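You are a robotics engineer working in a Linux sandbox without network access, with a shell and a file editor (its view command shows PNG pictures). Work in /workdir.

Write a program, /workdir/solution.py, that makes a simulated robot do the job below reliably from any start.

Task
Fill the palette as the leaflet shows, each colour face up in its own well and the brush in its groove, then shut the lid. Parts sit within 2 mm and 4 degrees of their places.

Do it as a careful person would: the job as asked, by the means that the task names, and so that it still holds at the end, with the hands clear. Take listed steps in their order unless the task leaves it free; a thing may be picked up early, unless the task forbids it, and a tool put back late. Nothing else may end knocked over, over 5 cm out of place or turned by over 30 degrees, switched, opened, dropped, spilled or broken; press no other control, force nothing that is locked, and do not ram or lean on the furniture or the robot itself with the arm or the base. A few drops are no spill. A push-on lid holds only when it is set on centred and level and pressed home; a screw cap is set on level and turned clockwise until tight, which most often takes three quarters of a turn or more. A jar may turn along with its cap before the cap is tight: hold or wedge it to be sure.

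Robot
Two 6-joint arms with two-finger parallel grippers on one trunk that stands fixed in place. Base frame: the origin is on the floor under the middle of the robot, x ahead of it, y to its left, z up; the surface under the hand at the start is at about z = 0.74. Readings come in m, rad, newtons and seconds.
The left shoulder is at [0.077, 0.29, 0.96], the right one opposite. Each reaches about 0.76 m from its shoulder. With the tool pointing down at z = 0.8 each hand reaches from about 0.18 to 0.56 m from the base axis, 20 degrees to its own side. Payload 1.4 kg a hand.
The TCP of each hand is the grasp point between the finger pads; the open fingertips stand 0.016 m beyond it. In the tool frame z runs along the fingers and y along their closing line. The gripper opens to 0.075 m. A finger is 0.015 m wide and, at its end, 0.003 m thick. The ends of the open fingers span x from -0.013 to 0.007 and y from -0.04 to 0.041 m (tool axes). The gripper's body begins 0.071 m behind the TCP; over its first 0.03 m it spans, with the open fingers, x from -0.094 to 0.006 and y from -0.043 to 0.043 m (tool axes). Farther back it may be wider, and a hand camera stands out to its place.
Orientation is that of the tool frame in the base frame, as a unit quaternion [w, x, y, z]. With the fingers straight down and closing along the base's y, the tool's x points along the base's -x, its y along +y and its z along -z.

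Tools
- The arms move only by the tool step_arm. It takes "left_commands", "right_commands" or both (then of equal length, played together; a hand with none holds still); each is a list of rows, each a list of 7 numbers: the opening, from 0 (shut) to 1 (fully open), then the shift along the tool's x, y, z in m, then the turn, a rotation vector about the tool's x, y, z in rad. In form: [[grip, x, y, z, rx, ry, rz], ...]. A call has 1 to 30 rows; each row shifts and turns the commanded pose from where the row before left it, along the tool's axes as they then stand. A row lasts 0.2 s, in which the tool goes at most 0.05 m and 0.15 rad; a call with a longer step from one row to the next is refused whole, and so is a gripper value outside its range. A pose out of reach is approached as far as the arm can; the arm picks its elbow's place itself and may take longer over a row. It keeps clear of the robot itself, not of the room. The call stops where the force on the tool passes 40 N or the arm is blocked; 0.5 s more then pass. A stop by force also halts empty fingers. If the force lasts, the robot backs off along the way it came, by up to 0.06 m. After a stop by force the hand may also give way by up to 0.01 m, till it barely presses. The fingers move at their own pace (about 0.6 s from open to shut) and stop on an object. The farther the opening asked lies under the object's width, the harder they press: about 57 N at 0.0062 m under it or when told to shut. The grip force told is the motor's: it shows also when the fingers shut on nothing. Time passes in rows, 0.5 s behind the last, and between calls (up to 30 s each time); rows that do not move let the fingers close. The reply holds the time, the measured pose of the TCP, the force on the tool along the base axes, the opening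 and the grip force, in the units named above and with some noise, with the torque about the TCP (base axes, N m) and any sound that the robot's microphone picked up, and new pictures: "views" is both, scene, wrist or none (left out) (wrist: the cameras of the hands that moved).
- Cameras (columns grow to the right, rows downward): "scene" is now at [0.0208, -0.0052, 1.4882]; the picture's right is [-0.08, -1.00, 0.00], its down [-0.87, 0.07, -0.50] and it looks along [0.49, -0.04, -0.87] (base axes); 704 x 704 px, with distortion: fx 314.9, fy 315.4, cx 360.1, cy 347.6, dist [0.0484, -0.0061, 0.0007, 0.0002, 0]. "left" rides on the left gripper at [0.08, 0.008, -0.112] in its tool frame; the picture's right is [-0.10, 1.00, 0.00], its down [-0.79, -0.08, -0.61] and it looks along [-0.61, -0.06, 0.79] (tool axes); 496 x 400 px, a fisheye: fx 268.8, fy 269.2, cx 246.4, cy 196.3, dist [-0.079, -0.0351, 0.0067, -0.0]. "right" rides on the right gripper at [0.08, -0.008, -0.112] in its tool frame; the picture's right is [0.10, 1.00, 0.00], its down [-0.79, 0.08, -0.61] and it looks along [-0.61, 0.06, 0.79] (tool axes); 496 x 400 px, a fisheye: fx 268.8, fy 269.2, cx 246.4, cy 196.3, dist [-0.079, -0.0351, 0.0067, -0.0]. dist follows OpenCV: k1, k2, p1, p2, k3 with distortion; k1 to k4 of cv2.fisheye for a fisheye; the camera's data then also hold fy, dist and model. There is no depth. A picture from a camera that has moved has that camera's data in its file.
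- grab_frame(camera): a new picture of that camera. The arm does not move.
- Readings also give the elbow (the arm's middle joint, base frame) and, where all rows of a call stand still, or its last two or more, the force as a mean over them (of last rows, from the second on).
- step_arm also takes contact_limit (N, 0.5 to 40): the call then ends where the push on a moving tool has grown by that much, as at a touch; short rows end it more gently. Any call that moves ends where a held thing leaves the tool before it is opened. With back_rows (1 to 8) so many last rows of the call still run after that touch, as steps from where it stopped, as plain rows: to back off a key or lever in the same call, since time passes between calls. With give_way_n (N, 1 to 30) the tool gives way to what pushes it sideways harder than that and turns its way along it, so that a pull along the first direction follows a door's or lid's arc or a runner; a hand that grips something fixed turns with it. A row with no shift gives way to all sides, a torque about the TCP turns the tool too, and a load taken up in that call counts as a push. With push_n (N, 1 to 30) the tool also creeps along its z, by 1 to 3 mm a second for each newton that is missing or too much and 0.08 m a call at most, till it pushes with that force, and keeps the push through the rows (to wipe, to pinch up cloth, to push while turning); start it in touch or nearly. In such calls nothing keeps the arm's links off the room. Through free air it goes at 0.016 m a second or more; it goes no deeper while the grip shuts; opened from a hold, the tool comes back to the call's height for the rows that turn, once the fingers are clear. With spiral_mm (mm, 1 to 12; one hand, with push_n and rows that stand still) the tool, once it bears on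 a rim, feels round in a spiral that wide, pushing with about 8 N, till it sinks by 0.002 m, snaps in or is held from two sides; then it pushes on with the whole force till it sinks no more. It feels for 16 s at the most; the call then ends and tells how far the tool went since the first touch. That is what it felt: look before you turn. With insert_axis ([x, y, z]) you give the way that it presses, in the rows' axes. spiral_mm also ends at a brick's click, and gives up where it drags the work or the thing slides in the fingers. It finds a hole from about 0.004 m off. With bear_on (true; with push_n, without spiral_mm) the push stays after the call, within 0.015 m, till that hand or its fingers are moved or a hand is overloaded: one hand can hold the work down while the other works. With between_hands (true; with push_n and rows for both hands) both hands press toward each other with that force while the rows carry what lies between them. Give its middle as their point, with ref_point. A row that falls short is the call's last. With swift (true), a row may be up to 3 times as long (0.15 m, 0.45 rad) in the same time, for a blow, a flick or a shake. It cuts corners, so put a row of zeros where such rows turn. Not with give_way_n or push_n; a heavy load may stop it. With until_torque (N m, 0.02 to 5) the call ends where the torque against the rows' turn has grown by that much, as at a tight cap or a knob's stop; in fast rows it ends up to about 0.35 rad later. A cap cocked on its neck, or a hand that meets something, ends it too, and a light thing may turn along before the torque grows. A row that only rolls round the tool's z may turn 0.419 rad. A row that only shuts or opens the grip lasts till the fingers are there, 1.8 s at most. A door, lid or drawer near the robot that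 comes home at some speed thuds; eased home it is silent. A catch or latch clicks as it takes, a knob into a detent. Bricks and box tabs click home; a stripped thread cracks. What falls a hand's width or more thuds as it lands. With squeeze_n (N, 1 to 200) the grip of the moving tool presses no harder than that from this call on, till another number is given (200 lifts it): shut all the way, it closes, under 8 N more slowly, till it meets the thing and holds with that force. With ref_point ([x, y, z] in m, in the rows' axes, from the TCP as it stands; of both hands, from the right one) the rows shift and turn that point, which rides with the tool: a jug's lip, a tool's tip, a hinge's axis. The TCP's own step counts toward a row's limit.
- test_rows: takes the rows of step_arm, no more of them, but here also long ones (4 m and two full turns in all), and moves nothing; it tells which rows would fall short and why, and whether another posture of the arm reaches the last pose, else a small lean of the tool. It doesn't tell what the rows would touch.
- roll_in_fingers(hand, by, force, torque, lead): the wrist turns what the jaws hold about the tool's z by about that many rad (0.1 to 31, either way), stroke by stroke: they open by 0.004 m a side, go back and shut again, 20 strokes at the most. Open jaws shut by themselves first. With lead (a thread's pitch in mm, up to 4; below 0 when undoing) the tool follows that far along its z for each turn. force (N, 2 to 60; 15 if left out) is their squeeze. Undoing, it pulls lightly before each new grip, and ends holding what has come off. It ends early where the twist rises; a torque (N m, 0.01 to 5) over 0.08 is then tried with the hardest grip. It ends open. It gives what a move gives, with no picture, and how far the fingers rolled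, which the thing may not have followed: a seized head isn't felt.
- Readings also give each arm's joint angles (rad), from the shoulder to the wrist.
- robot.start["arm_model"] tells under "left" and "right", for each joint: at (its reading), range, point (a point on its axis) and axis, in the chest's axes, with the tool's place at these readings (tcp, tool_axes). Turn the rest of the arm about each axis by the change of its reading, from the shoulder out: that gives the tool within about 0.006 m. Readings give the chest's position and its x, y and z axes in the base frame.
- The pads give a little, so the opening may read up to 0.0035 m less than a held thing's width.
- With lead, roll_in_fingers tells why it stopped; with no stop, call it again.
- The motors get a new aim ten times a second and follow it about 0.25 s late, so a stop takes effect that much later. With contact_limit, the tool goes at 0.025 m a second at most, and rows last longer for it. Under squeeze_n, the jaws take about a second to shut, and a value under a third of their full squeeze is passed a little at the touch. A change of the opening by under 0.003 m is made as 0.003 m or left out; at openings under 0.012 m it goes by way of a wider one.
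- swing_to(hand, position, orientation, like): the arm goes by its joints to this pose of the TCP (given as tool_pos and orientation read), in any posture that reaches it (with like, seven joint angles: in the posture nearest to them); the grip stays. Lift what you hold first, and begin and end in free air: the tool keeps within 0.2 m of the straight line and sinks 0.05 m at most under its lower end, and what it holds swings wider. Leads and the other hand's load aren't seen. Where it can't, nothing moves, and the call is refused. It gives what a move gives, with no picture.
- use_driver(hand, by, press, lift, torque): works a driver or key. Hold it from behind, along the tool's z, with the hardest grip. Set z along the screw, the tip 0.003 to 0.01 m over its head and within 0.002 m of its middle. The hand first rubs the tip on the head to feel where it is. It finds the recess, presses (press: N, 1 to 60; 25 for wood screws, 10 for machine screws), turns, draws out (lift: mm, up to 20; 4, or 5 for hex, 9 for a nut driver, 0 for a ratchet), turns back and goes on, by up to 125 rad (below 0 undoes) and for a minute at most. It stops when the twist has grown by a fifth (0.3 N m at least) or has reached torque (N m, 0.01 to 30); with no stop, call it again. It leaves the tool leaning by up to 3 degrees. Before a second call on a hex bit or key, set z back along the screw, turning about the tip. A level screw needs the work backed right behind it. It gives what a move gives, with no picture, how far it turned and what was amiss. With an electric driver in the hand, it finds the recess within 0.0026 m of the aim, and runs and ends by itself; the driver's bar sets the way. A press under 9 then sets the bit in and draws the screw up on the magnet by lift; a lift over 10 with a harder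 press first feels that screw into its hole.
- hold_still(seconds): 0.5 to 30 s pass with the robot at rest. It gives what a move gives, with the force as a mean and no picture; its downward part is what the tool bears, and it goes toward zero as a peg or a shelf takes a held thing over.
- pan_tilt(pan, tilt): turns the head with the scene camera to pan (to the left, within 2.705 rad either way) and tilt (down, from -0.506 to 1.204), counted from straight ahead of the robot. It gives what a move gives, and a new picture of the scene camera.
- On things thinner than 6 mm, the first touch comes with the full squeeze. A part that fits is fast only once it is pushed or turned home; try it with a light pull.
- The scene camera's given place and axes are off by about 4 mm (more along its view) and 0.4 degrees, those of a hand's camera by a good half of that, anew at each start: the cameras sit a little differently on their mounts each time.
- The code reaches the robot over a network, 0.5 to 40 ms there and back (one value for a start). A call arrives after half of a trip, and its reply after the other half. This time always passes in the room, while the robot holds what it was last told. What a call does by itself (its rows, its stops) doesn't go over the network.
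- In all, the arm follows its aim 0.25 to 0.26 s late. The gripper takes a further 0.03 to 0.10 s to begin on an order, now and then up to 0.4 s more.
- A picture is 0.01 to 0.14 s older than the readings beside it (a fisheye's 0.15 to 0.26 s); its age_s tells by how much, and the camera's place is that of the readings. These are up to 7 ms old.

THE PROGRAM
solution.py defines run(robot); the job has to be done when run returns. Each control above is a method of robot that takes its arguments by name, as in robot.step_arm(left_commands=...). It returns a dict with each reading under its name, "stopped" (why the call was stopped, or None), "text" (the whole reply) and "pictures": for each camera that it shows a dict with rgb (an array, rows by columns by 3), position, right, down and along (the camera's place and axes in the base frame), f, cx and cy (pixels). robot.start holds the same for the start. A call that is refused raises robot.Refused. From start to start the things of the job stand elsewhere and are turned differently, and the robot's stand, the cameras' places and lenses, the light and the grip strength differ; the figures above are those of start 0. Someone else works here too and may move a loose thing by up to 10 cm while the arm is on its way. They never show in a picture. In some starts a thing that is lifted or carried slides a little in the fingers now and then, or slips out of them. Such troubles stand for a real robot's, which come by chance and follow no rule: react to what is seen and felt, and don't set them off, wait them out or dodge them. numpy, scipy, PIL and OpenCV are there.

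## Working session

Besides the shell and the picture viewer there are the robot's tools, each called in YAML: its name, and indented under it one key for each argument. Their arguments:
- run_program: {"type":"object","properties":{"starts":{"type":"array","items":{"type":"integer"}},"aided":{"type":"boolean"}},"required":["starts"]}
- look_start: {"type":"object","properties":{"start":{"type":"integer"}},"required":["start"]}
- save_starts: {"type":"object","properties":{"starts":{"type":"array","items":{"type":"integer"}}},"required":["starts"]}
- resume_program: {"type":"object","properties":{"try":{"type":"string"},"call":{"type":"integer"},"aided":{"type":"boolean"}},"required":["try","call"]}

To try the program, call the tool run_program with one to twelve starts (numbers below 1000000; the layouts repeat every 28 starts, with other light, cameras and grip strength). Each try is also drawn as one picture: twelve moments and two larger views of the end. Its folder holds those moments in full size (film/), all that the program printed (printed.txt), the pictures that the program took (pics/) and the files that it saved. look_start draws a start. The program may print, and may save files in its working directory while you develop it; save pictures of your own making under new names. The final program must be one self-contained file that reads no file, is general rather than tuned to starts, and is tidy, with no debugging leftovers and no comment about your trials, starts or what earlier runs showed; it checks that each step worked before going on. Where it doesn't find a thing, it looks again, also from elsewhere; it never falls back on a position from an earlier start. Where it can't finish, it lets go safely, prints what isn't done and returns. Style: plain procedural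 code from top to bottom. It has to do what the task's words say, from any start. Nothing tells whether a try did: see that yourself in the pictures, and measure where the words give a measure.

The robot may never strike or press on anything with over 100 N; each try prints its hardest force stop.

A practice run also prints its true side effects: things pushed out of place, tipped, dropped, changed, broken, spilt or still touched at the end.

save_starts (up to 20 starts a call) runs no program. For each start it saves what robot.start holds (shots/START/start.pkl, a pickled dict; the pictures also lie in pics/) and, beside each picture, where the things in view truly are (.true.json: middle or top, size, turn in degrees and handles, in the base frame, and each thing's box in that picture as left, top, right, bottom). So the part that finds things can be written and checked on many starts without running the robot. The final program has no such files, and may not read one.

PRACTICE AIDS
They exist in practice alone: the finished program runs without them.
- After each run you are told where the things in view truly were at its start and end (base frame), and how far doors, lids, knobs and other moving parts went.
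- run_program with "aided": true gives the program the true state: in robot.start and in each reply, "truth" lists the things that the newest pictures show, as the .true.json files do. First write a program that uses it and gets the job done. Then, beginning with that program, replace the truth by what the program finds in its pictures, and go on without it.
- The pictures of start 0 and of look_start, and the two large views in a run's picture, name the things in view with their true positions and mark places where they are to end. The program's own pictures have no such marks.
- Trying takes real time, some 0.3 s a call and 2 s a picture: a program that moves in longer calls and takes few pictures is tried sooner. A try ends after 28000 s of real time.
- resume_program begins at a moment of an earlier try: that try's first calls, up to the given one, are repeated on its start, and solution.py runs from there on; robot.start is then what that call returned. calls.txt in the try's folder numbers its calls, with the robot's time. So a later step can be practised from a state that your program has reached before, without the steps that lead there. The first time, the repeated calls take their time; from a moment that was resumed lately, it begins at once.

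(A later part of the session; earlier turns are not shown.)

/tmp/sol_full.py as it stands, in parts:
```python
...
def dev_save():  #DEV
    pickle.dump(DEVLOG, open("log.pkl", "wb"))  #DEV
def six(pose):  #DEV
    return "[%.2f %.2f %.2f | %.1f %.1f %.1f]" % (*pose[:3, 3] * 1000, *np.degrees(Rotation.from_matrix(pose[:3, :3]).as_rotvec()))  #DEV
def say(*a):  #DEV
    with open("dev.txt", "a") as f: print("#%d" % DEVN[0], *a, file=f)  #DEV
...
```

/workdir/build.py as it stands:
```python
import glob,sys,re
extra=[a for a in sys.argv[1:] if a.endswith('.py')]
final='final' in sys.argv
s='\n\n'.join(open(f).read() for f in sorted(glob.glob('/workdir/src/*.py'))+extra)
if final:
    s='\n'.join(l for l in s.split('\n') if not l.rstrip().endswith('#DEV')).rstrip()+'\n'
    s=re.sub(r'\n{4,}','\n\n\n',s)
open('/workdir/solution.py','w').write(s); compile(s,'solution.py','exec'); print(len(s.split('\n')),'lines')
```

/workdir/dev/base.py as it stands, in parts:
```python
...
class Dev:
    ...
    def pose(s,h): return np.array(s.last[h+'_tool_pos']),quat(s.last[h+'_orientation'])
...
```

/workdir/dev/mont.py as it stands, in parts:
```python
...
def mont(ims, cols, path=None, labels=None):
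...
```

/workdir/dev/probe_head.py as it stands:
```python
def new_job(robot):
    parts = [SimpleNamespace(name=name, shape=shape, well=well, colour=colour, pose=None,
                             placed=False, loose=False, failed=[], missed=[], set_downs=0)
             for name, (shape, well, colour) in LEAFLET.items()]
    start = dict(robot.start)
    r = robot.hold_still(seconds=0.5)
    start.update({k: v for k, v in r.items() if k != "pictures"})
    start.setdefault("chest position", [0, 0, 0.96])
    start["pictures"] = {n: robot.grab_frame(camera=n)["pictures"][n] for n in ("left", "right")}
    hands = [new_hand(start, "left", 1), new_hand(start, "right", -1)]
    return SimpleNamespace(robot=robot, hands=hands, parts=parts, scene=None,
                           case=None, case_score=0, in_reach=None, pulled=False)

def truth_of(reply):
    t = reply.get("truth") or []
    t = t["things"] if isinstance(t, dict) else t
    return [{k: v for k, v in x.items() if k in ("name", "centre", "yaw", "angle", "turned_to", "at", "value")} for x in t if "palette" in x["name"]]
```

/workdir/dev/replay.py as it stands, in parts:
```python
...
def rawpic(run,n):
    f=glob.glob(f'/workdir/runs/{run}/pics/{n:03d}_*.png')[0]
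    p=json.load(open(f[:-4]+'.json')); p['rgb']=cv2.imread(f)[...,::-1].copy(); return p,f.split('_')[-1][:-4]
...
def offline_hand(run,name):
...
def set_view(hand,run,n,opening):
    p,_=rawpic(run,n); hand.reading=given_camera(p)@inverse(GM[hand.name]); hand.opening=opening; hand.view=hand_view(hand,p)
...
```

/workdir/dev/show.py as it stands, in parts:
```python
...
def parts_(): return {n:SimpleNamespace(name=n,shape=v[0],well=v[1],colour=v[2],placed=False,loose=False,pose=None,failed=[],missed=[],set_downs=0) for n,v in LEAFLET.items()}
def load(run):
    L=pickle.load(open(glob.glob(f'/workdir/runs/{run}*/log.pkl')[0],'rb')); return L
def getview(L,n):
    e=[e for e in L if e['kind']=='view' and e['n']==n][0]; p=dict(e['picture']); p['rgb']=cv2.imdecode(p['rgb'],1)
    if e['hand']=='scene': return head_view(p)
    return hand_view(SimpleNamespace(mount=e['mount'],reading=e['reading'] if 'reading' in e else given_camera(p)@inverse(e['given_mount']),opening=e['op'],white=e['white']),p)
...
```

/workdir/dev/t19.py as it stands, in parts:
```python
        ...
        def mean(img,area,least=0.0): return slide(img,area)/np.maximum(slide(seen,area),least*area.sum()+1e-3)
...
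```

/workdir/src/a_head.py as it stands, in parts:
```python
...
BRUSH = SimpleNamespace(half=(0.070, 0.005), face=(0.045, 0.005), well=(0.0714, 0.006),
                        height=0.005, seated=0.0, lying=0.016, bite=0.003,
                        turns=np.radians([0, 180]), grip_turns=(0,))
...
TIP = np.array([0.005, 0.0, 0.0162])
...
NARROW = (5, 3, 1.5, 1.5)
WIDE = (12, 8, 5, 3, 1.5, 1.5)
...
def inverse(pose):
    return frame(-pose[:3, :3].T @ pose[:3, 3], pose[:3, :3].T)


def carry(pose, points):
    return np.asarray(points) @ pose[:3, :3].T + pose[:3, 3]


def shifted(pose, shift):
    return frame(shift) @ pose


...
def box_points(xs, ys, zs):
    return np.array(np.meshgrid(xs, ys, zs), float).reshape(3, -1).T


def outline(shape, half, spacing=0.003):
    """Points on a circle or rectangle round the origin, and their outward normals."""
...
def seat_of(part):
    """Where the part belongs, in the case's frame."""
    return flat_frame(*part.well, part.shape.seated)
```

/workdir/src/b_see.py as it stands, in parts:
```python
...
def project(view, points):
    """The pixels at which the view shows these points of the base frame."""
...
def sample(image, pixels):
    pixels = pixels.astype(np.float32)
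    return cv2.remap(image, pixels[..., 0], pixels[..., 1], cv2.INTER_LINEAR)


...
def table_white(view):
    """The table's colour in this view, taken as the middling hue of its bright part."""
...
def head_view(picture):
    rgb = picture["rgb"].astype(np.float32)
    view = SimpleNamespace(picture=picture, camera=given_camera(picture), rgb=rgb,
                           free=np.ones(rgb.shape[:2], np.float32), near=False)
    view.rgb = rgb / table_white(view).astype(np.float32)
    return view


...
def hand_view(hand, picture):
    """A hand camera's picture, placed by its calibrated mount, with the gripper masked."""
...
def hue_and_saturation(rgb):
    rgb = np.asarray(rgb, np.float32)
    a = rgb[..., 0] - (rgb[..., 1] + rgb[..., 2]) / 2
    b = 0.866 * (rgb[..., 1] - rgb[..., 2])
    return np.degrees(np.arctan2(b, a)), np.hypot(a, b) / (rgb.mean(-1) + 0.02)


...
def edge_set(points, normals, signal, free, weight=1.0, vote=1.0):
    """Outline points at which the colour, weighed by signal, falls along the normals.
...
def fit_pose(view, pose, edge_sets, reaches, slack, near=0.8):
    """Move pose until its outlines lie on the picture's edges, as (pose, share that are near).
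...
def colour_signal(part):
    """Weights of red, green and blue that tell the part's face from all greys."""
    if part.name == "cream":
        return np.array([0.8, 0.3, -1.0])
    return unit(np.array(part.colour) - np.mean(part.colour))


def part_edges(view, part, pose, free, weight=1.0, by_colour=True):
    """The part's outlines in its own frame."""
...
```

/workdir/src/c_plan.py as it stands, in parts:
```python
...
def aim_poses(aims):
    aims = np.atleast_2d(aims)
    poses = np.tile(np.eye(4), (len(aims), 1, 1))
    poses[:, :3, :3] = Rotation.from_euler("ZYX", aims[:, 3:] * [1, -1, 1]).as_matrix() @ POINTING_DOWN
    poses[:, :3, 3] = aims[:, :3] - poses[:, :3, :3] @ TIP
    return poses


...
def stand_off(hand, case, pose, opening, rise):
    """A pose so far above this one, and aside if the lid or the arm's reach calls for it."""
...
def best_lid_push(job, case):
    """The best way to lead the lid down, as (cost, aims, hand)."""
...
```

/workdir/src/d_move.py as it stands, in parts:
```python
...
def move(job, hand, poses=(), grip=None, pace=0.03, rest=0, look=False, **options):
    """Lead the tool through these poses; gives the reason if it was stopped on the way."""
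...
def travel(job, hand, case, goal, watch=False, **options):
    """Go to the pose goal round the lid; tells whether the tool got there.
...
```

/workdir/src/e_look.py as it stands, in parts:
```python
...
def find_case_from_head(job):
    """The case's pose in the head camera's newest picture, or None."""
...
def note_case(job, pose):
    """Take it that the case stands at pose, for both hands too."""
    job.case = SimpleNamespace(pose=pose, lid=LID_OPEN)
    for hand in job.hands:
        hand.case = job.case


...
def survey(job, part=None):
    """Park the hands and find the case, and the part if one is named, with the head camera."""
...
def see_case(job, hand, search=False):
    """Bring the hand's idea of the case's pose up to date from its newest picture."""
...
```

```bash
cd /workdir && cat > dev/mk_brush.py <<'E'
from replay import *
import os,re
os.chdir('/tmp')
S=[]
for f in sorted(glob.glob('/workdir/runs/0[23]*/dev.txt')):
    run=f.split('/')[-2]; ls=[l for l in open(f) if 'seated? brush' in l and 'eye' in l]
    if not ls or not os.path.exists(f[:-7]+'log.pkl'): continue
    L=load(run)
    for l in ls:
        n=int(l.split()[0][1:]); e=[e for e in L if e['kind']=='view' and e['n']==n][0]
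        c=[x for x in L if x['kind']=='case' and x['n']==n][-1]['pose']
        m=re.search(r'TRUTH \[(.*?)\]',l); t=np.array(m.group(1).split(),float) if m else None
        p=dict(e['picture']); p['rgb']=cv2.imdecode(p['rgb'],1)
        S.append(dict(run=run,n=n,picture=p,mount=e['mount'],reading=e['reading'],op=e['op'],white=e['white'],case=c,truth=t,seated=t is None or t[2]<1))
run='036_start243'
hand=offline_hand(run,'left'); P=parts_()
for p in P.values(): p.placed=p.name!='brush'
P['brush'].loose=True
job=SimpleNamespace(parts=list(P.values()),hands=[hand],case=None,case_score=0)
job.scene=head_view(rawpic(run,903)[0]); note_case(job,find_case_from_head(job))
for n,op in ((900,.035),(904,.035),(980,0),(1009,0),(1047,0),(1050,0),(1124,0),(1127,0),(1249,0),(1252,0)):
    hand.case=job.case; set_view(hand,run,n,op); see_case(job,hand,search=True)
    S.append(dict(run=run,n=n,picture=hand.view.picture,mount=hand.mount,reading=hand.reading,op=op,white=hand.white,case=hand.case.pose,truth=None,seated=True))
pickle.dump(S,open('/workdir/dev/brush.pkl','wb')); print(len(S),sum(not s['seated'] for s in S))
E
cat > dev/t_brush.py <<'E'
from replay import *
import os
os.chdir('/tmp')
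S=pickle.load(open('/workdir/dev/brush.pkl','rb')); part=parts_()['brush']
def mk(s,gain):
    p=dict(s['picture']); p['rgb']=np.clip(p['rgb']*gain,0,255)
    return hand_view(SimpleNamespace(mount=s['mount'],reading=s['reading'],opening=s['op'],white=s['white']),p)
def fit(view,seat,c,reaches):
    if c:
        ch=view.rgb-view.rgb.mean(-1,keepdims=True)
        view=SimpleNamespace(**{**vars(view),'rgb':0.3*ch/(np.linalg.norm(ch,axis=-1,keepdims=True)+np.float32(c))})
    def be(pose):
        back,_,*ends=part_edges(view,part,pose,view.free); return [back,*ends]
    seen,share=fit_pose(view,seat,be,reaches,(0.02,0.02,1e-5,1e-4,1e-4,0.3))
    off=inverse(seat)@seen; h=np.outer([-1,1],[.045,0,0]); d=(carry(off,h)-h)[:,:2]*1000
    return share,d
if __name__=='__main__':
  for gain in (1,1.25):
    V=[mk(s,gain) for s in S]
    for c,reaches in ((0,WIDE),(0,NARROW),(.3,WIDE),(.15,WIDE),(.08,WIDE),(.04,WIDE),(.15,NARROW),(.08,NARROW)):
        R=[fit(v,s['case']@seat_of(part),c,reaches) for v,s in zip(V,S)]
        ok=np.array([sh>.7 and abs(d).max()<3 for sh,d in R]); se=np.array([s['seated'] for s in S]); y=np.array([d[:,1].max() for sh,d in R]); ym=np.array([d[:,1].min() for sh,d in R])
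        print(gain,c,len(reaches),'seated ok %d/%d'%((ok&se).sum(),se.sum()),'243: %d'%ok[-10:].sum(),'false ok',(ok&~se).sum(),'seated ymax',np.percentile(y[se&ok],[0,50,95,100]).round(1),'ymin',np.percentile(ym[se&ok],[0,5,50]).round(1),'unseated ymax',y[~se].round(1))
E
cd dev && python mk_brush.py && time python t_brush.py
```

```text
left mount [-1.36 2.54 2.44 | 0.0 0.0 -0.0] 0.9905660377358491 [253.99976 253.98051 253.35272]
96 7
1 0 6 seated ok 79/89 243: 0 false ok 0 seated ymax [-2.  -0.3  0.3  0.9] ymin [-2.3 -2.1 -1.3] unseated ymax [3.6 3.5 4.8 4.9 3.9 3.9 6. ]
1 0 4 seated ok 87/89 243: 8 false ok 0 seated ymax [-2.2 -0.3  0.3  0.9] ymin [-2.7 -2.2 -1.4] unseated ymax [3.6 3.5 4.4 4.6 3.8 3.7 6. ]
1 0.3 6 seated ok 80/89 243: 1 false ok 0 seated ymax [-1.5  0.4  1.   1.3] ymin [-1.7 -1.6 -0.7] unseated ymax [4.3 4.1 5.6 5.7 4.7 4.4 5.7]
1 0.15 6 seated ok 80/89 243: 1 false ok 0 seated ymax [-1.1  0.7  1.3  1.6] ymin [-1.4 -1.3 -0.5] unseated ymax [4.5 4.4 5.9 6.  5.  4.8 5.5]
1 0.08 6 seated ok 82/89 243: 3 false ok 0 seated ymax [-1.7  0.9  1.6  1.9] ymin [-2.6 -1.1 -0.2] unseated ymax [4.8 4.8 6.2 6.3 5.2 5.2 5.4]
1 0.04 6 seated ok 82/89 243: 4 false ok 0 seated ymax [-1.5  1.2  1.9  2.2] ymin [-2.5 -0.9  0.1] unseated ymax [5.1 5.  6.6 6.6 5.6 5.6 5.2]
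1 0.15 4 seated ok 88/89 243: 9 false ok 0 seated ymax [-1.8  0.6  1.2  1.6] ymin [-2.7 -1.4 -0.5] unseated ymax [4.5 4.4 5.6 5.6 4.8 4.7 5.5]
1 0.08 4 seated ok 88/89 243: 9 false ok 0 seated ymax [-1.7  0.8  1.6  1.9] ymin [-2.6 -1.4 -0.3] unseated ymax [4.8 4.8 5.9 5.9 5.2 5.1 5.4]
1.25 0 6 seated ok 52/89 243: 0 false ok 0 seated ymax [-2.3 -0.3  0.4  0.5] ymin [-2.8 -2.5 -1.5] unseated ymax [3.7 3.5 5.1 7.3 4.5 5.4 1.7]
1.25 0 4 seated ok 66/89 243: 0 false ok 0 seated ymax [-2.2 -0.3  0.4  0.6] ymin [-2.8 -2.5 -1.5] unseated ymax [3.7 3.5 4.5 6.8 4.3 3.9 4.7]
1.25 0.3 6 seated ok 69/89 243: 0 false ok 0 seated ymax [-1.6  0.1  1.   1.4] ymin [-2.4 -2.1 -0.9] unseated ymax [4.3 4.2 5.9 7.6 4.8 5.4 1.2]
1.25 0.15 6 seated ok 70/89 243: 0 false ok 0 seated ymax [-1.4  0.4  1.2  1.6] ymin [-2.5 -2.1 -0.6] unseated ymax [4.6 4.6 6.2 7.9 5.2 5.7 1.2]
1.25 0.08 6 seated ok 71/89 243: 0 false ok 0 seated ymax [-1.3  0.7  1.6  2. ] ymin [-2.5 -2.1 -0.4] unseated ymax [4.9 4.9 6.5 8.6 5.5 5.3 1.1]
1.25 0.04 6 seated ok 64/89 243: 0 false ok 0 seated ymax [-2.1  0.9  1.9  2. ] ymin [-2.2 -2.1 -0.3] unseated ymax [5.2 5.1 6.8 5.1 5.9 5.5 1.1]
1.25 0.15 4 seated ok 74/89 243: 1 false ok 0 seated ymax [-2.7  0.4  1.3  1.6] ymin [-2.8 -2.2 -0.7] unseated ymax [4.6 4.6 5.6 4.9 5.1 5.3 4.7]
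1.25 0.08 4 seated ok 75/89 243: 0 false ok 0 seated ymax [-2.1  0.7  1.6  2. ] ymin [-2.5 -2.1 -0.5] unseated ymax [4.9 4.9 5.9 5.  5.2 5.1 4.6]
real	0m43.844s
user	0m41.862s
sys	0m1.685s
```

```bash
cd /workdir/dev && cat > t_brush2.py <<'E'
from t_brush import *
def strip(v,s,pitch=0.0004):
    xs=np.arange(-.09,.09,pitch); ys=np.arange(.022,-.02,-pitch)
    px=project(v,carry(s['case']@seat_of(part),box_points(xs,ys,[0]))).reshape(len(ys),len(xs),2)
    return sample(v.rgb,px),sample(v.free,px)
if __name__=='__main__':
    sel=[s for s in S if not s['seated']]+S[-10:-6]+[s for s in S if s['seated']][::6]
    ims=[]
    for s in sel:
        v=mk(s,1); t,f=strip(v,s); sat=hue_and_saturation(t)[1]
        a=np.clip(t*s['white'],0,255).astype(np.uint8)[...,::-1].copy(); b=cv2.cvtColor(np.clip(sat*f*500,0,255).astype(np.uint8),cv2.COLOR_GRAY2BGR)
        for im in (a,b): cv2.rectangle(im,(int(.0186/.0004),int(.016/.0004)),(int(.1614/.0004),int(.028/.0004)),(0,255,0),1)
        ims.append(np.hstack([a,b]))
    mont(ims,2,'/workdir/view/a.png',[s['run'][-8:]+' '+str(s['seated']) for s in sel])
E
python t_brush2.py
```

```text
(no output)
```

View /workdir/view/a.png

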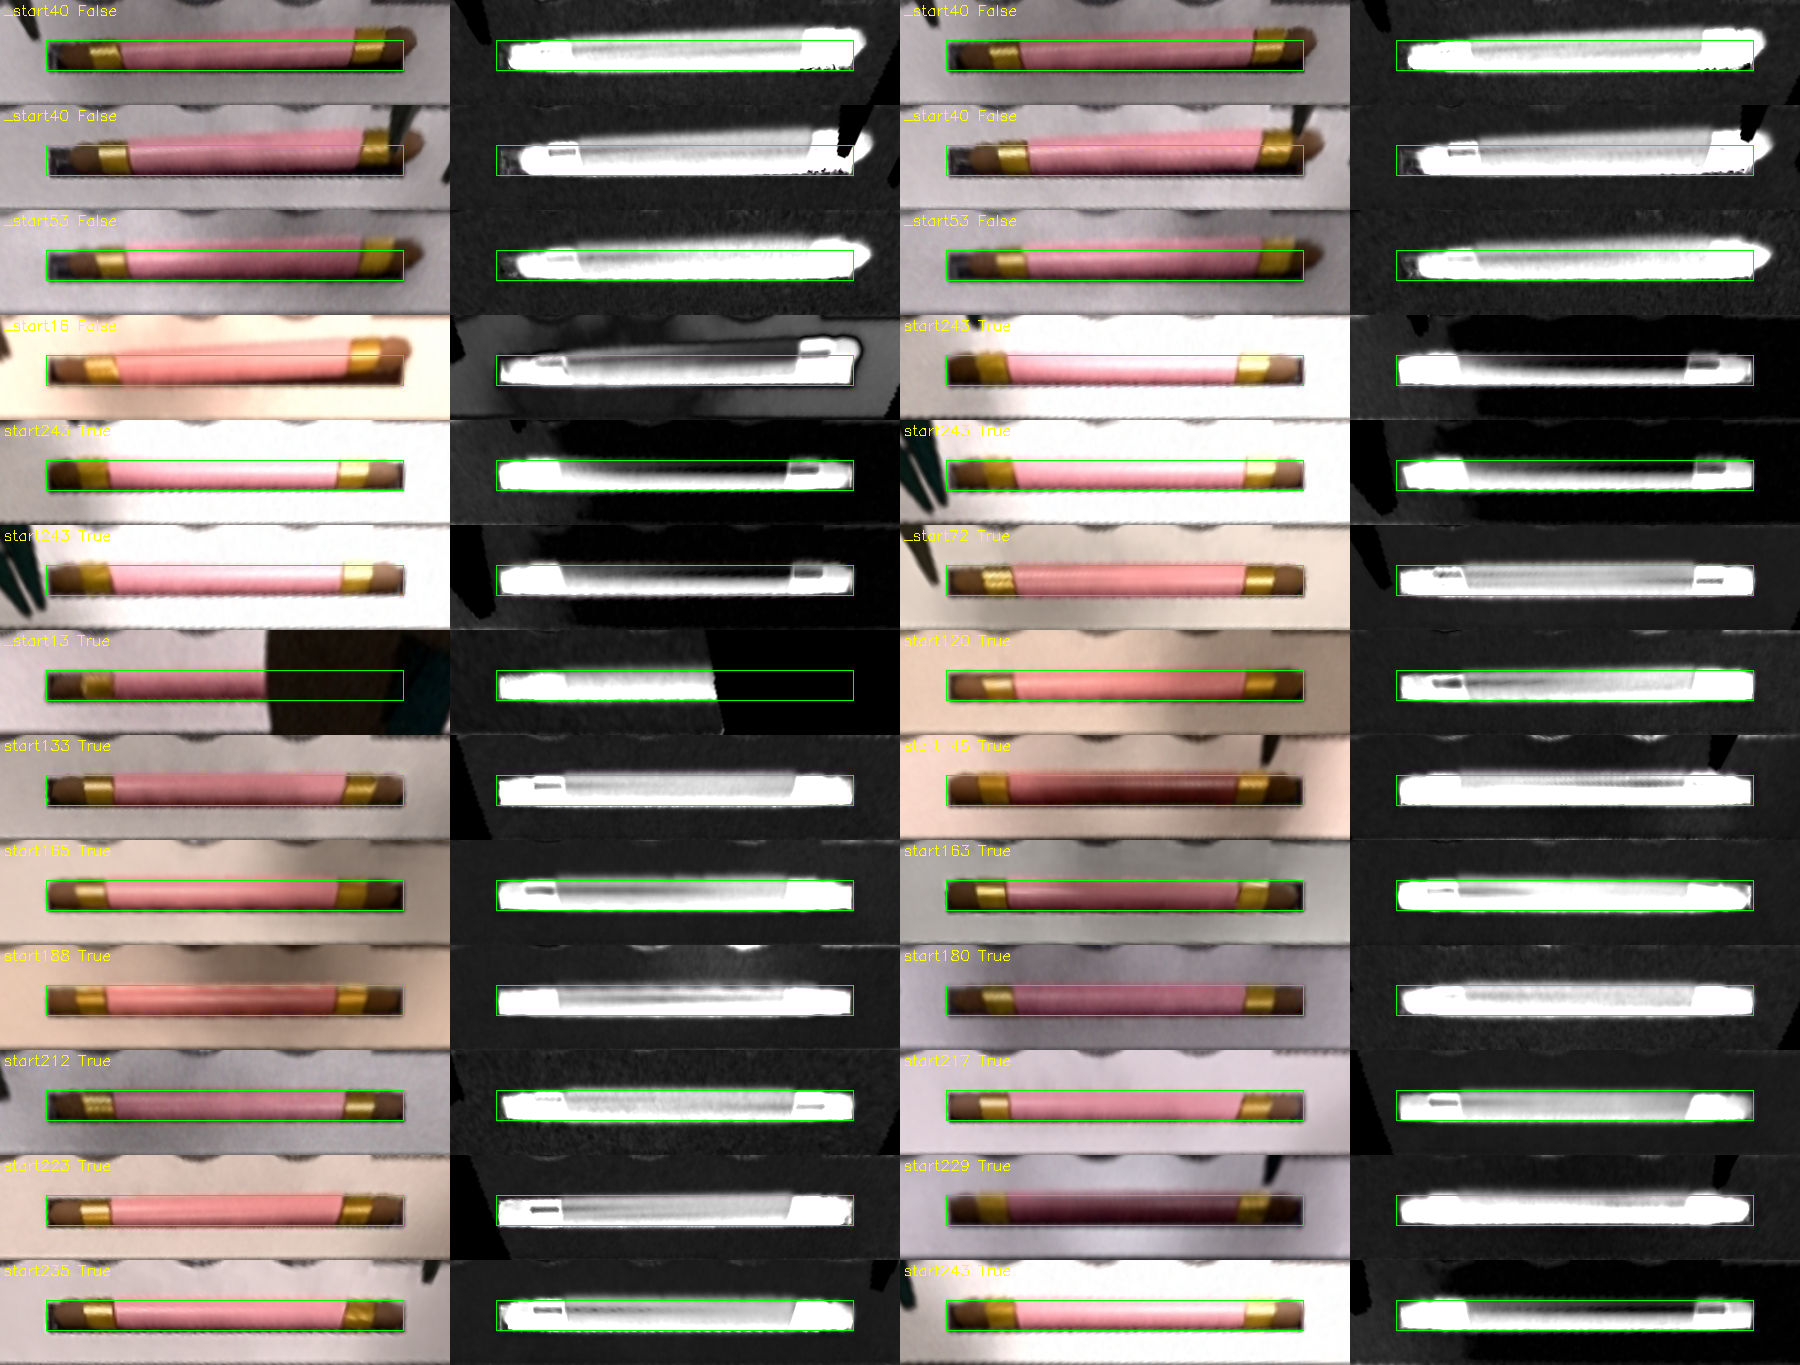

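```bash
cd /workdir/dev && cat > t_brush3.py <<'E'
from t_brush import *
def fit3(view,seat,reaches,r,w,clip,sig):
    unclipped=view.free*(cv2.dilate(np.float32(view.picture['rgb'][...,0]),np.ones((3,3)))<clip)
    def be(pose):
        back,_,*ends=part_edges(view,part,pose,view.free); back.free=np.float32(unclipped)
        along=np.outer(np.r_[np.arange(-.0555,-.046,.001),np.arange(.0465,.056,.001)],[1,0,0])
        n=back.normals[0]
        return [back,*ends,edge_set(along+r*n,np.tile(n,(len(along),1)),sig,view.free,w,w)]
    seen,share=fit_pose(view,seat,be,reaches,(0.02,0.02,1e-5,1e-4,1e-4,0.3))
    off=inverse(seat)@seen; h=np.outer([-1,1],[.045,0,0]); d=(carry(off,h)-h)[:,:2]*1000
    return share,d
if __name__=='__main__':
  for gain in (0.7,1,1.25,1.5):
    V=[mk(s,gain) for s in S]
    for a in ((WIDE,.005,2,252,(0.3,0.7,-1)),(WIDE[1:],.005,2,252,(0.3,0.7,-1)),(WIDE[1:],.005,2,252,(0.3,0.4,-1)),(WIDE[1:],.005,2,300,(0.3,0.7,-1)),(WIDE[1:],.005,2,0,(0.3,0.7,-1))):
        R=[fit3(v,s['case']@seat_of(part),*a) for v,s in zip(V,S)]
        ok=np.array([sh>.7 and abs(d).max()<3 for sh,d in R]); se=np.array([s['seated'] for s in S]); y=np.array([d[:,1].max() for sh,d in R]); ym=np.array([d[:,1].min() for sh,d in R]); sh=np.array([r[0] for r in R])
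        print(gain,len(a[0]),a[1:],'ok %d/%d'%((ok&se).sum(),se.sum()),'243: %d'%ok[-10:].sum(),'false',(ok&~se).sum(),'ymax',np.percentile(y[se&ok],[0,50,95,100]).round(1),'ymin',np.percentile(ym[se&ok],[0,5,50]).round(1),'share',np.percentile(sh[se],[0,5,50]).round(2),'uns',y[~se].round(1),sh[~se].min().round(2))
E
time python t_brush3.py
```

```text
0.7 6 (0.005, 2, 252, (0.3, 0.7, -1)) ok 58/89 243: 3 false 0 ymax [-2.4 -0.5  0.5  1.2] ymin [-2.8 -2.8 -1.9] share [0.51 0.53 0.73] uns [2.8 2.8 5.2 5.3 4.6 2.8 6. ] 0.57
0.7 5 (0.005, 2, 252, (0.3, 0.7, -1)) ok 56/89 243: 5 false 0 ymax [-2.4 -0.5  0.6  1.2] ymin [-2.9 -2.8 -1.9] share [0.51 0.54 0.73] uns [2.8 2.8 4.8 4.7 4.3 4.6 5. ] 0.6
0.7 5 (0.005, 2, 252, (0.3, 0.4, -1)) ok 67/89 243: 1 false 0 ymax [-2.2 -0.3  0.5  0.8] ymin [-3.  -2.7 -1.7] share [0.52 0.56 0.74] uns [3.6 3.2 4.7 4.6 4.3 4.6 5. ] 0.62
0.7 5 (0.005, 2, 300, (0.3, 0.7, -1)) ok 56/89 243: 5 false 0 ymax [-2.4 -0.5  0.6  1.2] ymin [-2.9 -2.8 -1.9] share [0.51 0.54 0.73] uns [2.8 2.8 4.8 4.7 4.3 4.6 5. ] 0.6
0.7 5 (0.005, 2, 0, (0.3, 0.7, -1)) ok 73/89 243: 7 false 0 ymax [-2.6 -1.3 -0.6 -0.2] ymin [-3.  -2.9 -2.2] share [0.7  0.87 0.9 ] uns [2.6 2.6 4.4 4.5 2.  2.5 4.8] 0.62
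1 6 (0.005, 2, 252, (0.3, 0.7, -1)) ok 60/89 243: 5 false 0 ymax [-2.5 -0.5  0.6  1.2] ymin [-2.9 -2.8 -2. ] share [0.51 0.57 0.73] uns [2.8 2.8 5.2 4.9 4.6 2.8 4.8] 0.63
1 5 (0.005, 2, 252, (0.3, 0.7, -1)) ok 56/89 243: 7 false 0 ymax [-2.5 -0.6  0.6  1.2] ymin [-2.9 -2.9 -2. ] share [0.51 0.56 0.73] uns [2.8 2.8 4.8 4.7 4.3 4.6 4.8] 0.56
1 5 (0.005, 2, 252, (0.3, 0.4, -1)) ok 65/89 243: 0 false 0 ymax [-2.2 -0.4  0.5  0.8] ymin [-3.  -2.8 -1.7] share [0.53 0.67 0.76] uns [3.6 3.2 4.7 4.6 4.2 4.6 4.9] 0.66
1 5 (0.005, 2, 300, (0.3, 0.7, -1)) ok 56/89 243: 5 false 0 ymax [-2.4 -0.5  0.6  1.2] ymin [-2.9 -2.8 -2. ] share [0.51 0.54 0.73] uns [2.8 2.8 4.8 4.7 4.4 4.6 5. ] 0.54
1 5 (0.005, 2, 0, (0.3, 0.7, -1)) ok 73/89 243: 7 false 0 ymax [-2.6 -1.3 -0.6 -0.2] ymin [-3.  -2.9 -2.2] share [0.7  0.87 0.9 ] uns [2.6 2.6 4.4 4.5 2.  2.5 4.8] 0.62
1.25 6 (0.005, 2, 252, (0.3, 0.7, -1)) ok 42/89 243: 0 false 0 ymax [-2.5 -1.1 -0.2  0.3] ymin [-2.9 -2.8 -1.9] share [0.61 0.65 0.86] uns [2.8 2.8 3.7 3.3 4.4 2.6 5. ] 0.68
1.25 5 (0.005, 2, 252, (0.3, 0.7, -1)) ok 44/89 243: 0 false 0 ymax [-2.5 -1.1  0.2  0.3] ymin [-2.9 -2.8 -2. ] share [0.5  0.65 0.86] uns [2.8 2.8 5.  3.7 4.5 3.8 5. ] 0.52
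1.25 5 (0.005, 2, 252, (0.3, 0.4, -1)) ok 44/89 243: 0 false 0 ymax [-2.7 -1.  -0.1  0.1] ymin [-3.  -2.8 -2. ] share [0.55 0.66 0.88] uns [3.4 3.2 4.7 3.9 4.2 3.8 4.9] 0.58
1.25 5 (0.005, 2, 300, (0.3, 0.7, -1)) ok 47/89 243: 0 false 0 ymax [-2.3 -0.7  0.4  0.8] ymin [-2.9 -2.8 -1.8] share [0.41 0.48 0.73] uns [2.8 2.8 4.9 5.1 4.3 3.5 5. ] 0.57
1.25 5 (0.005, 2, 0, (0.3, 0.7, -1)) ok 47/89 243: 0 false 0 ymax [-2.6 -1.4 -0.4  0.3] ymin [-2.9 -2.9 -2.1] share [0.7  0.83 0.9 ] uns [2.6 2.6 5.1 3.6 2.  2.5 5. ] 0.56
1.5 6 (0.005, 2, 252, (0.3, 0.7, -1)) ok 23/89 243: 0 false 0 ymax [-2.6 -1.4 -0.3 -0.2] ymin [-3.  -2.9 -2.4] share [0.59 0.72 0.88] uns [2.6 2.6 3.4 3.6 2.3 2.5 4.7] 0.78
1.5 5 (0.005, 2, 252, (0.3, 0.7, -1)) ok 29/89 243: 0 false 0 ymax [-2.7 -1.4 -0.4 -0.2] ymin [-3.  -3.  -2.3] share [0.61 0.69 0.88] uns [ 2.6  2.6 10.5  3.8  2.2  2.5  4.7] 0.38
1.5 5 (0.005, 2, 252, (0.3, 0.4, -1)) ok 26/89 243: 0 false 1 ymax [-2.4 -1.3 -0.4 -0.2] ymin [-3.  -2.8 -2.3] share [0.54 0.7  0.9 ] uns [ 2.8  2.7 10.5  3.7  2.   2.7  4.6] 0.42
1.5 5 (0.005, 2, 300, (0.3, 0.7, -1)) ok 30/89 243: 0 false 0 ymax [-2.7 -0.8  0.5  0.7] ymin [-3.  -2.8 -2.1] share [0.41 0.47 0.7 ] uns [ 3.8  2.8 -5.2 -5.8  4.1  2.3  4.7] 0.52
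1.5 5 (0.005, 2, 0, (0.3, 0.7, -1)) ok 27/89 243: 0 false 0 ymax [-2.7 -1.4 -0.5 -0.2] ymin [-3.  -2.9 -2.2] share [0.68 0.8  0.9 ] uns [ 2.6  2.6 10.5  3.8  2.2  2.4  4.7] 0.38
real	0m45.530s
user	0m43.541s
sys	0m1.750s
```

```bash
cd /workdir/dev && cat > t_brush4.py <<'E'
from t_brush import *
def measure(v,seat,ys):
    xs=np.arange(-.08,.0801,.001)
    px=project(v,carry(seat,box_points(xs,ys,[0]))).reshape(len(ys),len(xs),2)
    rgb,free=sample(v.rgb,px),sample(v.free,px)>0.99
    return rgb,free
def stick(v,seat,y):
    rgb,free=measure(v,seat,[y,0.016])
    hue=rgb/(rgb.mean(-1,keepdims=True)+0.02)
    d=np.linalg.norm(hue[0]-hue[1],axis=-1)*free.all(0)
    d2=(hue[1,:,2]-hue[0,:,2])*free.all(0)
    d3=(1-rgb[0,:,2]/(rgb[1,:,2]+.01))*free.all(0)
    return [np.convolve(x,np.ones(7)/7,'valid').max() for x in (d,d2,d3)]
if __name__=='__main__':
  se=np.array([s['seated'] for s in S])
  for gain in (1,1.25,1.5):
    V=[mk(s,gain) for s in S]
    for y in (.0085,.009,.0095,.01,.0105):
        R=np.array([stick(v,s['case']@seat_of(part),y) for v,s in zip(V,S)])
        for k in range(3): print(gain,y,k,'seated',np.percentile(R[se,k],[50,90,97,100]).round(2),'243',R[-10:,k].max().round(2),'uns',R[~se,k].round(2))
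E
time python t_brush4.py
```

```text
1 0.0085 0 seated [0.06 0.1  0.12 0.16] 243 0.08 uns [0.97 0.95 0.96 0.91 0.65 0.6  0.6 ]
1 0.0085 1 seated [0.02 0.06 0.08 0.09] 243 0.06 uns [0.78 0.76 0.77 0.74 0.52 0.48 0.46]
1 0.0085 2 seated [0.08 0.13 0.18 0.21] 243 0.13 uns [0.89 0.89 0.91 0.89 0.71 0.63 0.68]
1 0.009 0 seated [0.04 0.07 0.09 0.12] 243 0.05 uns [0.91 0.88 0.97 0.93 0.57 0.5  0.68]
1 0.009 1 seated [0.02 0.04 0.05 0.06] 243 0.04 uns [0.74 0.71 0.78 0.75 0.45 0.4  0.53]
1 0.009 2 seated [0.06 0.09 0.12 0.15] 243 0.07 uns [0.87 0.86 0.91 0.9  0.63 0.54 0.68]
1 0.0095 0 seated [0.02 0.04 0.06 0.09] 243 0.03 uns [0.8  0.74 0.95 0.92 0.49 0.42 0.76]
1 0.0095 1 seated [0.01 0.02 0.03 0.04] 243 0.02 uns [0.64 0.59 0.77 0.74 0.38 0.33 0.59]
1 0.0095 2 seated [0.06 0.08 0.09 0.11] 243 0.09 uns [0.82 0.78 0.91 0.9  0.55 0.45 0.73]
1 0.01 0 seated [0.02 0.03 0.04 0.07] 243 0.03 uns [0.66 0.58 0.89 0.87 0.41 0.35 0.82]
1 0.01 1 seated [0.01 0.01 0.02 0.03] 243 0.01 uns [0.53 0.46 0.72 0.7  0.32 0.28 0.63]
1 0.01 2 seated [0.05 0.07 0.08 0.09] 243 0.06 uns [0.74 0.68 0.89 0.88 0.44 0.35 0.77]
1 0.0105 0 seated [0.01 0.02 0.03 0.05] 243 0.02 uns [0.48 0.41 0.8  0.75 0.34 0.29 0.85]
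1 0.0105 1 seated [0.01 0.01 0.01 0.02] 243 0.01 uns [0.39 0.33 0.65 0.61 0.26 0.23 0.66]
1 0.0105 2 seated [0.05 0.06 0.08 0.09] 243 0.06 uns [0.64 0.57 0.86 0.84 0.33 0.26 0.79]
1.25 0.0085 0 seated [0.05 0.09 0.12 0.15] 243 0.03 uns [0.98 0.95 0.97 0.93 0.66 0.6  0.59]
1.25 0.0085 1 seated [0.02 0.05 0.08 0.12] 243 0.03 uns [0.79 0.77 0.78 0.74 0.52 0.48 0.46]
1.25 0.0085 2 seated [0.08 0.12 0.17 0.19] 243 0.08 uns [0.89 0.89 0.91 0.88 0.71 0.63 0.63]
1.25 0.009 0 seated [0.04 0.06 0.08 0.1 ] 243 0.03 uns [0.92 0.89 0.97 0.95 0.57 0.51 0.66]
1.25 0.009 1 seated [0.01 0.04 0.04 0.08] 243 0.02 uns [0.74 0.71 0.78 0.76 0.46 0.4  0.54]
1.25 0.009 2 seated [0.06 0.09 0.11 0.14] 243 0.07 uns [0.87 0.85 0.91 0.9  0.63 0.54 0.62]
1.25 0.0095 0 seated [0.02 0.04 0.06 0.08] 243 0.02 uns [0.81 0.75 0.95 0.94 0.49 0.43 0.75]
1.25 0.0095 1 seated [0.01 0.02 0.03 0.06] 243 0.01 uns [0.65 0.6  0.77 0.75 0.39 0.33 0.61]
1.25 0.0095 2 seated [0.05 0.07 0.09 0.1 ] 243 0.07 uns [0.82 0.78 0.91 0.9  0.55 0.45 0.69]
1.25 0.01 0 seated [0.02 0.04 0.04 0.06] 243 0.02 uns [0.66 0.58 0.9  0.89 0.41 0.36 0.82]
1.25 0.01 1 seated [0.01 0.02 0.02 0.05] 243 0.01 uns [0.53 0.47 0.72 0.71 0.32 0.28 0.66]
1.25 0.01 2 seated [0.05 0.06 0.08 0.09] 243 0.06 uns [0.74 0.68 0.89 0.88 0.44 0.35 0.73]
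1.25 0.0105 0 seated [0.02 0.03 0.04 0.04] 243 0.02 uns [0.49 0.42 0.81 0.76 0.34 0.29 0.87]
1.25 0.0105 1 seated [0.01 0.01 0.02 0.03] 243 0.01 uns [0.39 0.33 0.66 0.61 0.27 0.23 0.69]
1.25 0.0105 2 seated [0.04 0.06 0.07 0.09] 243 0.05 uns [0.63 0.56 0.86 0.84 0.32 0.26 0.76]
1.5 0.0085 0 seated [0.03 0.09 0.09 0.11] 243 0.01 uns [0.98 0.96 0.98 0.94 0.66 0.61 0.55]
1.5 0.0085 1 seated [0.01 0.05 0.07 0.08] 243 0.01 uns [0.79 0.77 0.78 0.74 0.52 0.48 0.39]
1.5 0.0085 2 seated [0.06 0.1  0.14 0.18] 243 0.03 uns [0.89 0.89 0.91 0.86 0.71 0.62 0.55]
1.5 0.009 0 seated [0.02 0.06 0.07 0.07] 243 0.01 uns [0.92 0.89 0.99 0.95 0.58 0.51 0.58]
1.5 0.009 1 seated [0.01 0.03 0.04 0.05] 243 0.01 uns [0.74 0.71 0.79 0.75 0.46 0.4  0.48]
1.5 0.009 2 seated [0.04 0.08 0.09 0.13] 243 0.03 uns [0.87 0.85 0.91 0.88 0.63 0.54 0.55]
1.5 0.0095 0 seated [0.02 0.04 0.05 0.06] 243 0.01 uns [0.81 0.75 0.97 0.94 0.49 0.43 0.68]
1.5 0.0095 1 seated [0.01 0.02 0.03 0.03] 243 0.01 uns [0.65 0.6  0.77 0.75 0.39 0.34 0.56]
1.5 0.0095 2 seated [0.04 0.07 0.08 0.1 ] 243 0.05 uns [0.82 0.78 0.91 0.88 0.55 0.45 0.62]
1.5 0.01 0 seated [0.02 0.04 0.04 0.05] 243 0.01 uns [0.67 0.59 0.91 0.89 0.42 0.36 0.75]
1.5 0.01 1 seated [0.01 0.01 0.02 0.03] 243 0.0 uns [0.53 0.47 0.73 0.71 0.33 0.28 0.62]
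1.5 0.01 2 seated [0.03 0.06 0.08 0.09] 243 0.02 uns [0.74 0.68 0.89 0.86 0.43 0.35 0.68]
1.5 0.0105 0 seated [0.01 0.03 0.04 0.04] 243 0.0 uns [0.49 0.42 0.82 0.77 0.34 0.29 0.79]
1.5 0.0105 1 seated [0.   0.01 0.02 0.03] 243 0.0 uns [0.39 0.33 0.66 0.61 0.27 0.23 0.65]
1.5 0.0105 2 seated [0.03 0.06 0.07 0.08] 243 0.01 uns [0.63 0.56 0.86 0.8  0.32 0.26 0.71]
real	0m5.019s
user	0m3.136s
sys	0m2.002s
```

```bash
cd /workdir && cp -r src old/src_036 && cat dev/ed.py && cat > dev/t_brush5.py <<'E'
from t_brush import *
def fills(view, seat):
    def hues(points):
        pixels = project(view, carry(seat, points))[None]
        rgb = sample(view.rgb, pixels)[0]
        return np.where(sample(view.free, pixels).T > 0.99, rgb / (rgb.mean(-1, keepdims=True) + 0.02), np.nan)
    rim, outward = outline(BRUSH, np.add(BRUSH.well, 0.003), 0.001)
    stray = np.nan_to_num(np.linalg.norm(hues(rim) - hues(rim + 0.007 * outward), axis=1))
    h = box_points(np.arange(-0.04, 0.041, 0.002), [-0.002], [0])
    pink = (hues(h) - hues(h+[0,.018,0])) @ colour_signal(part)
    return np.convolve(stray,np.ones(7)/7,'valid').max(), (stray>0.25).sum(), np.nanmedian(pink), np.nanmedian(hues(h)@colour_signal(part)), np.isfinite(pink).mean()
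if __name__=='__main__':
  se=np.array([s['seated'] for s in S])
  for gain in (1,1.25,1.5):
    V=[mk(s,gain) for s in S]
    R=np.array([fills(v,s['case']@seat_of(part)) for v,s in zip(V,S)])
    for k in range(5): print(gain,k,'seated',np.percentile(R[se,k],[0,3,10,50,90,97,100]).round(2),'243',R[-10:,k].round(2)[:4],'uns',R[~se,k].round(2))
  # empty grooves
  E=[]
  for run in ('035_start224','035_start228','035_start231','035_start233','033_start213','033_start220','023_start16'):
    L=load(run)
    for e in [e for e in L if e['kind']=='case' and len(e['placed'])<9 and e['share']>.9][::12]:
        try: v=getview(L,e['n'])
        except Exception: continue
        r=fills(v,e['pose']@seat_of(part))
        if r[4]>.4: E.append(r)
  E=np.array(E); print(len(E),np.percentile(E[:,2:4],[50,90,97,100],axis=0).round(2).T)
E
cd dev && python t_brush5.py 2>&1 | grep -v Warn
```

```text
def sub(f,a,b,n=1):
    f='/workdir/'+f; s=open(f).read(); assert s.count(a)>=1,(f,a); assert n==0 or s.count(a)==1,('many',f,a); open(f,'w').write(s.replace(a,b))
def fn(f,name,new):
    """replace the top-level function name by new"""
    import re
    f='/workdir/'+f; s=open(f).read(); m=re.search(r'^def %s\(.*?(?=^\S|\Z)'%name,s,re.S|re.M) 
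    m=re.search(r'^def %s\(.*?\n(?=\n\n\S|\Z)'%name,s,re.S|re.M); assert m,name
    open(f,'w').write(s[:m.start()]+new.strip('\n')+'\n'+s[m.end():] if new.strip() else s[:m.start()]+s[m.end():].lstrip('\n'))
  return np.convolve(stray,np.ones(7)/7,'valid').max(), (stray>0.25).sum(), np.nanmedian(pink), np.nanmedian(hues(h)@colour_signal(part)), np.isfinite(pink).mean()
1 0 seated [0.01 0.01 0.02 0.04 0.07 0.09 0.13] 243 [0.04 0.04 0.04 0.03] uns [0.91 0.87 0.97 0.93 0.67 0.66 0.69]
1 1 seated [0. 0. 0. 0. 0. 0. 0.] 243 [0. 0. 0. 0.] uns [57. 58. 78. 77. 64. 45. 24.]
1 2 seated [0.21 0.23 0.29 0.36 0.51 0.72 0.95] 243 [0.33 0.34 0.36 0.36] uns [0.38 0.37 0.42 0.41 0.46 0.39 0.43]
1 3 seated [0.21 0.27 0.32 0.38 0.53 0.76 0.99] 243 [0.33 0.34 0.35 0.35] uns [0.43 0.43 0.47 0.45 0.51 0.44 0.38]
1 4 seated [0.66 1.   1.   1.   1.   1.   1.  ] 243 [1. 1. 1. 1.] uns [1. 1. 1. 1. 1. 1. 1.]
1.25 0 seated [0.   0.02 0.02 0.04 0.07 0.09 0.1 ] 243 [0.02 0.03 0.05 0.03] uns [0.92 0.88 0.97 0.95 0.67 0.67 0.66]
1.25 1 seated [0. 0. 0. 0. 0. 0. 0.] 243 [0. 0. 0. 0.] uns [57. 58. 62. 19. 65. 44. 24.]
1.25 2 seated [0.06 0.13 0.22 0.36 0.53 0.73 0.98] 243 [0.18 0.2  0.24 0.25] uns [0.38 0.38 0.43 0.43 0.47 0.39 0.46]
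1.25 3 seated [0.06 0.11 0.23 0.38 0.54 0.78 1.01] 243 [0.18 0.2  0.24 0.25] uns [0.44 0.43 0.47 0.46 0.52 0.44 0.35]
1.25 4 seated [0.66 1.   1.   1.   1.   1.   1.  ] 243 [1. 1. 1. 1.] uns [1. 1. 1. 1. 1. 1. 1.]
1.5 0 seated [0.   0.   0.   0.04 0.06 0.07 0.12] 243 [0.01 0.02 0.01 0.01] uns [0.93 0.89 0.99 0.95 0.68 0.68 0.58]
1.5 1 seated [0. 0. 0. 0. 0. 0. 0.] 243 [0. 0. 0. 0.] uns [51. 51. 17. 19. 63. 38. 23.]
1.5 2 seated [0.   0.01 0.09 0.34 0.54 0.75 1.07] 243 [0.04 0.06 0.09 0.1 ] uns [0.38 0.38 0.45 0.45 0.47 0.42 0.32]
1.5 3 seated [-0.05  0.    0.09  0.36  0.54  0.78  1.03] 243 [0.04 0.06 0.09 0.1 ] uns [0.44 0.43 0.47 0.46 0.52 0.44 0.21]
1.5 4 seated [0.66 1.   1.   1.   1.   1.   1.  ] 243 [1. 1. 1. 1.] uns [1. 1. 1. 1. 1. 1. 1.]
15 [[0.03 0.14 0.15 0.16]
 [0.08 0.18 0.19 0.2 ]]
```

```bash
cd /workdir && cat > dev/probe_lid.py <<'E'
def lid_truth(reply):
    t = reply.get("truth") or []
    t = t["things"] if isinstance(t, dict) else t
    return [x for x in t if x["name"] == "palette lid"]

def run(robot):
    job = new_job(robot)
    for p in job.parts: p.placed = True
    survey(job)
    case = job.case
    say("head case", six(case.pose))
    cost, aims, hand = best_lid_push(job, case)
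    say(hand.name, cost)
    for a, ang in zip(aims, np.linspace(108, 0, 13)): say(ang, a.round(3), (carry(inverse(case.pose), a[:3]) * 1000).round())
    hand.white = np.float32([200, 190, 185])
    behind = shifted(aim_poses(aims[0])[0], 0.025 * case.pose[:3, 1])
    travel(job, hand, case, stand_off(hand, case, behind, 0, 0.05), grip=0, look=True)
    hand.white = table_white(hand.view).astype(np.float32) * hand.white / hand.white
    move(job, hand, [behind], pace=0.008, look=True)
    for a, ang in zip(aims[:-2], np.linspace(108, 0, 13)):
        stopped = move(job, hand, aim_poses(a), pace=0.008, look=True)
        r = robot.grab_frame(camera="scene")
        hand.case = job.case
        ok = see_case(job, hand, search=True)
        say(ang, stopped, "tip by head", (carry(inverse(case.pose), carry(hand.reading, TIP)) * 1000).round(), "by hand", ok, (carry(inverse(hand.case.pose), carry(hand.reading, TIP)) * 1000).round(), lid_truth(r))
    dev_save()
E
cat dev/probe_head.py dev/probe_lid.py > dev/_p.py && python build.py dev/_p.py
```

```text
1920 lines
```

resume_program:
  try: "036_start237"
  call: 1191
  aided: true

```text
start 237: the program ran to its end; ended at 1546 s after 28 calls; force stops 0; side effects: none; picture: runs/037_start237/film.png
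truly, at the start (base frame, m): palette case middle [0.587, -0.06, 0.745], turned 176.0 degrees; round colour pan middle [0.48, 0.247, 0.748], turned -93.0 degrees; round colour pan middle [0.537, -0.34, 0.748], turned -85.0 degrees; round colour pan middle [0.544, 0.176, 0.748], turned -93.0 degrees; round colour pan middle [0.473, 0.112, 0.748], turned -93.0 degrees; round colour pan middle [0.477, 0.18, 0.748], turned -93.0 degrees; round colour pan middle [0.548, 0.244, 0.748], turned -93.0 degrees; round colour pan middle [0.519, -0.265, 0.748], turned -16.0 degrees; round colour pan middle [0.541, 0.109, 0.748], turned -93.0 degrees; oblong powder pan middle [0.478, -0.449, 0.748], turned -85.0 degrees; oblong powder pan middle [0.545, -0.428, 0.748], turned -85.0 degrees; double-ended brush middle [0.465, -0.322, 0.756], turned -85.0 degrees; palette lid middle [0.58, -0.151, 0.81], turned to 108.7 degrees (shut 0.0, open 108.0); face cloth middle [0.546, 0.416, 0.758], its own corners [[0.644, 0.504, 0.756], [0.455, 0.505, 0.747], [0.446, 0.353, 0.747], [0.644, 0.326, 0.751]], 39% lying open; face cloth tray middle [0.545, 0.415, 0.76], turned -90.0 degrees; pan and brush tray middle [0.505, -0.361, 0.748], turned -85.0 degrees
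truly, at the end (base frame, m): palette case middle [0.545, -0.062, 0.745], turned 175.0 degrees; round colour pan middle [0.633, -0.104, 0.75], turned -88.0 degrees; round colour pan middle [0.593, -0.101, 0.75], turned -91.0 degrees; round colour pan middle [0.553, -0.098, 0.75], turned 21.0 degrees; round colour pan middle [0.514, -0.094, 0.75], turned -164.0 degrees; round colour pan middle [0.636, -0.063, 0.75], turned -1.0 degrees; round colour pan middle [0.596, -0.06, 0.75], turned 20.0 degrees; round colour pan middle [0.556, -0.058, 0.75], turned 18.0 degrees; round colour pan middle [0.516, -0.054, 0.75], turned 4.0 degrees; oblong powder pan middle [0.46, -0.089, 0.75], turned -5.0 degrees; oblong powder pan middle [0.463, -0.05, 0.75], turned -5.0 degrees; double-ended brush middle [0.549, -0.02, 0.751], turned 175.0 degrees; palette lid middle [0.545, -0.06, 0.762], turned to 2.6 degrees (shut 0.0, open 108.0); pressed pan tray middle [0.511, 0.178, 0.745], turned -93.0 degrees; face cloth middle [0.546, 0.416, 0.758], its own corners [[0.644, 0.504, 0.756], [0.455, 0.505, 0.747], [0.446, 0.353, 0.747], [0.644, 0.326, 0.751]], 39% lying open; face cloth tray middle [0.545, 0.415, 0.76], turned -90.0 degrees
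truly, parts that move: palette lid turns from 0 (shut) to 108 (open) degrees: 108.7 at the start, 2.6 to 110 on the way, 2.6 at the end
```

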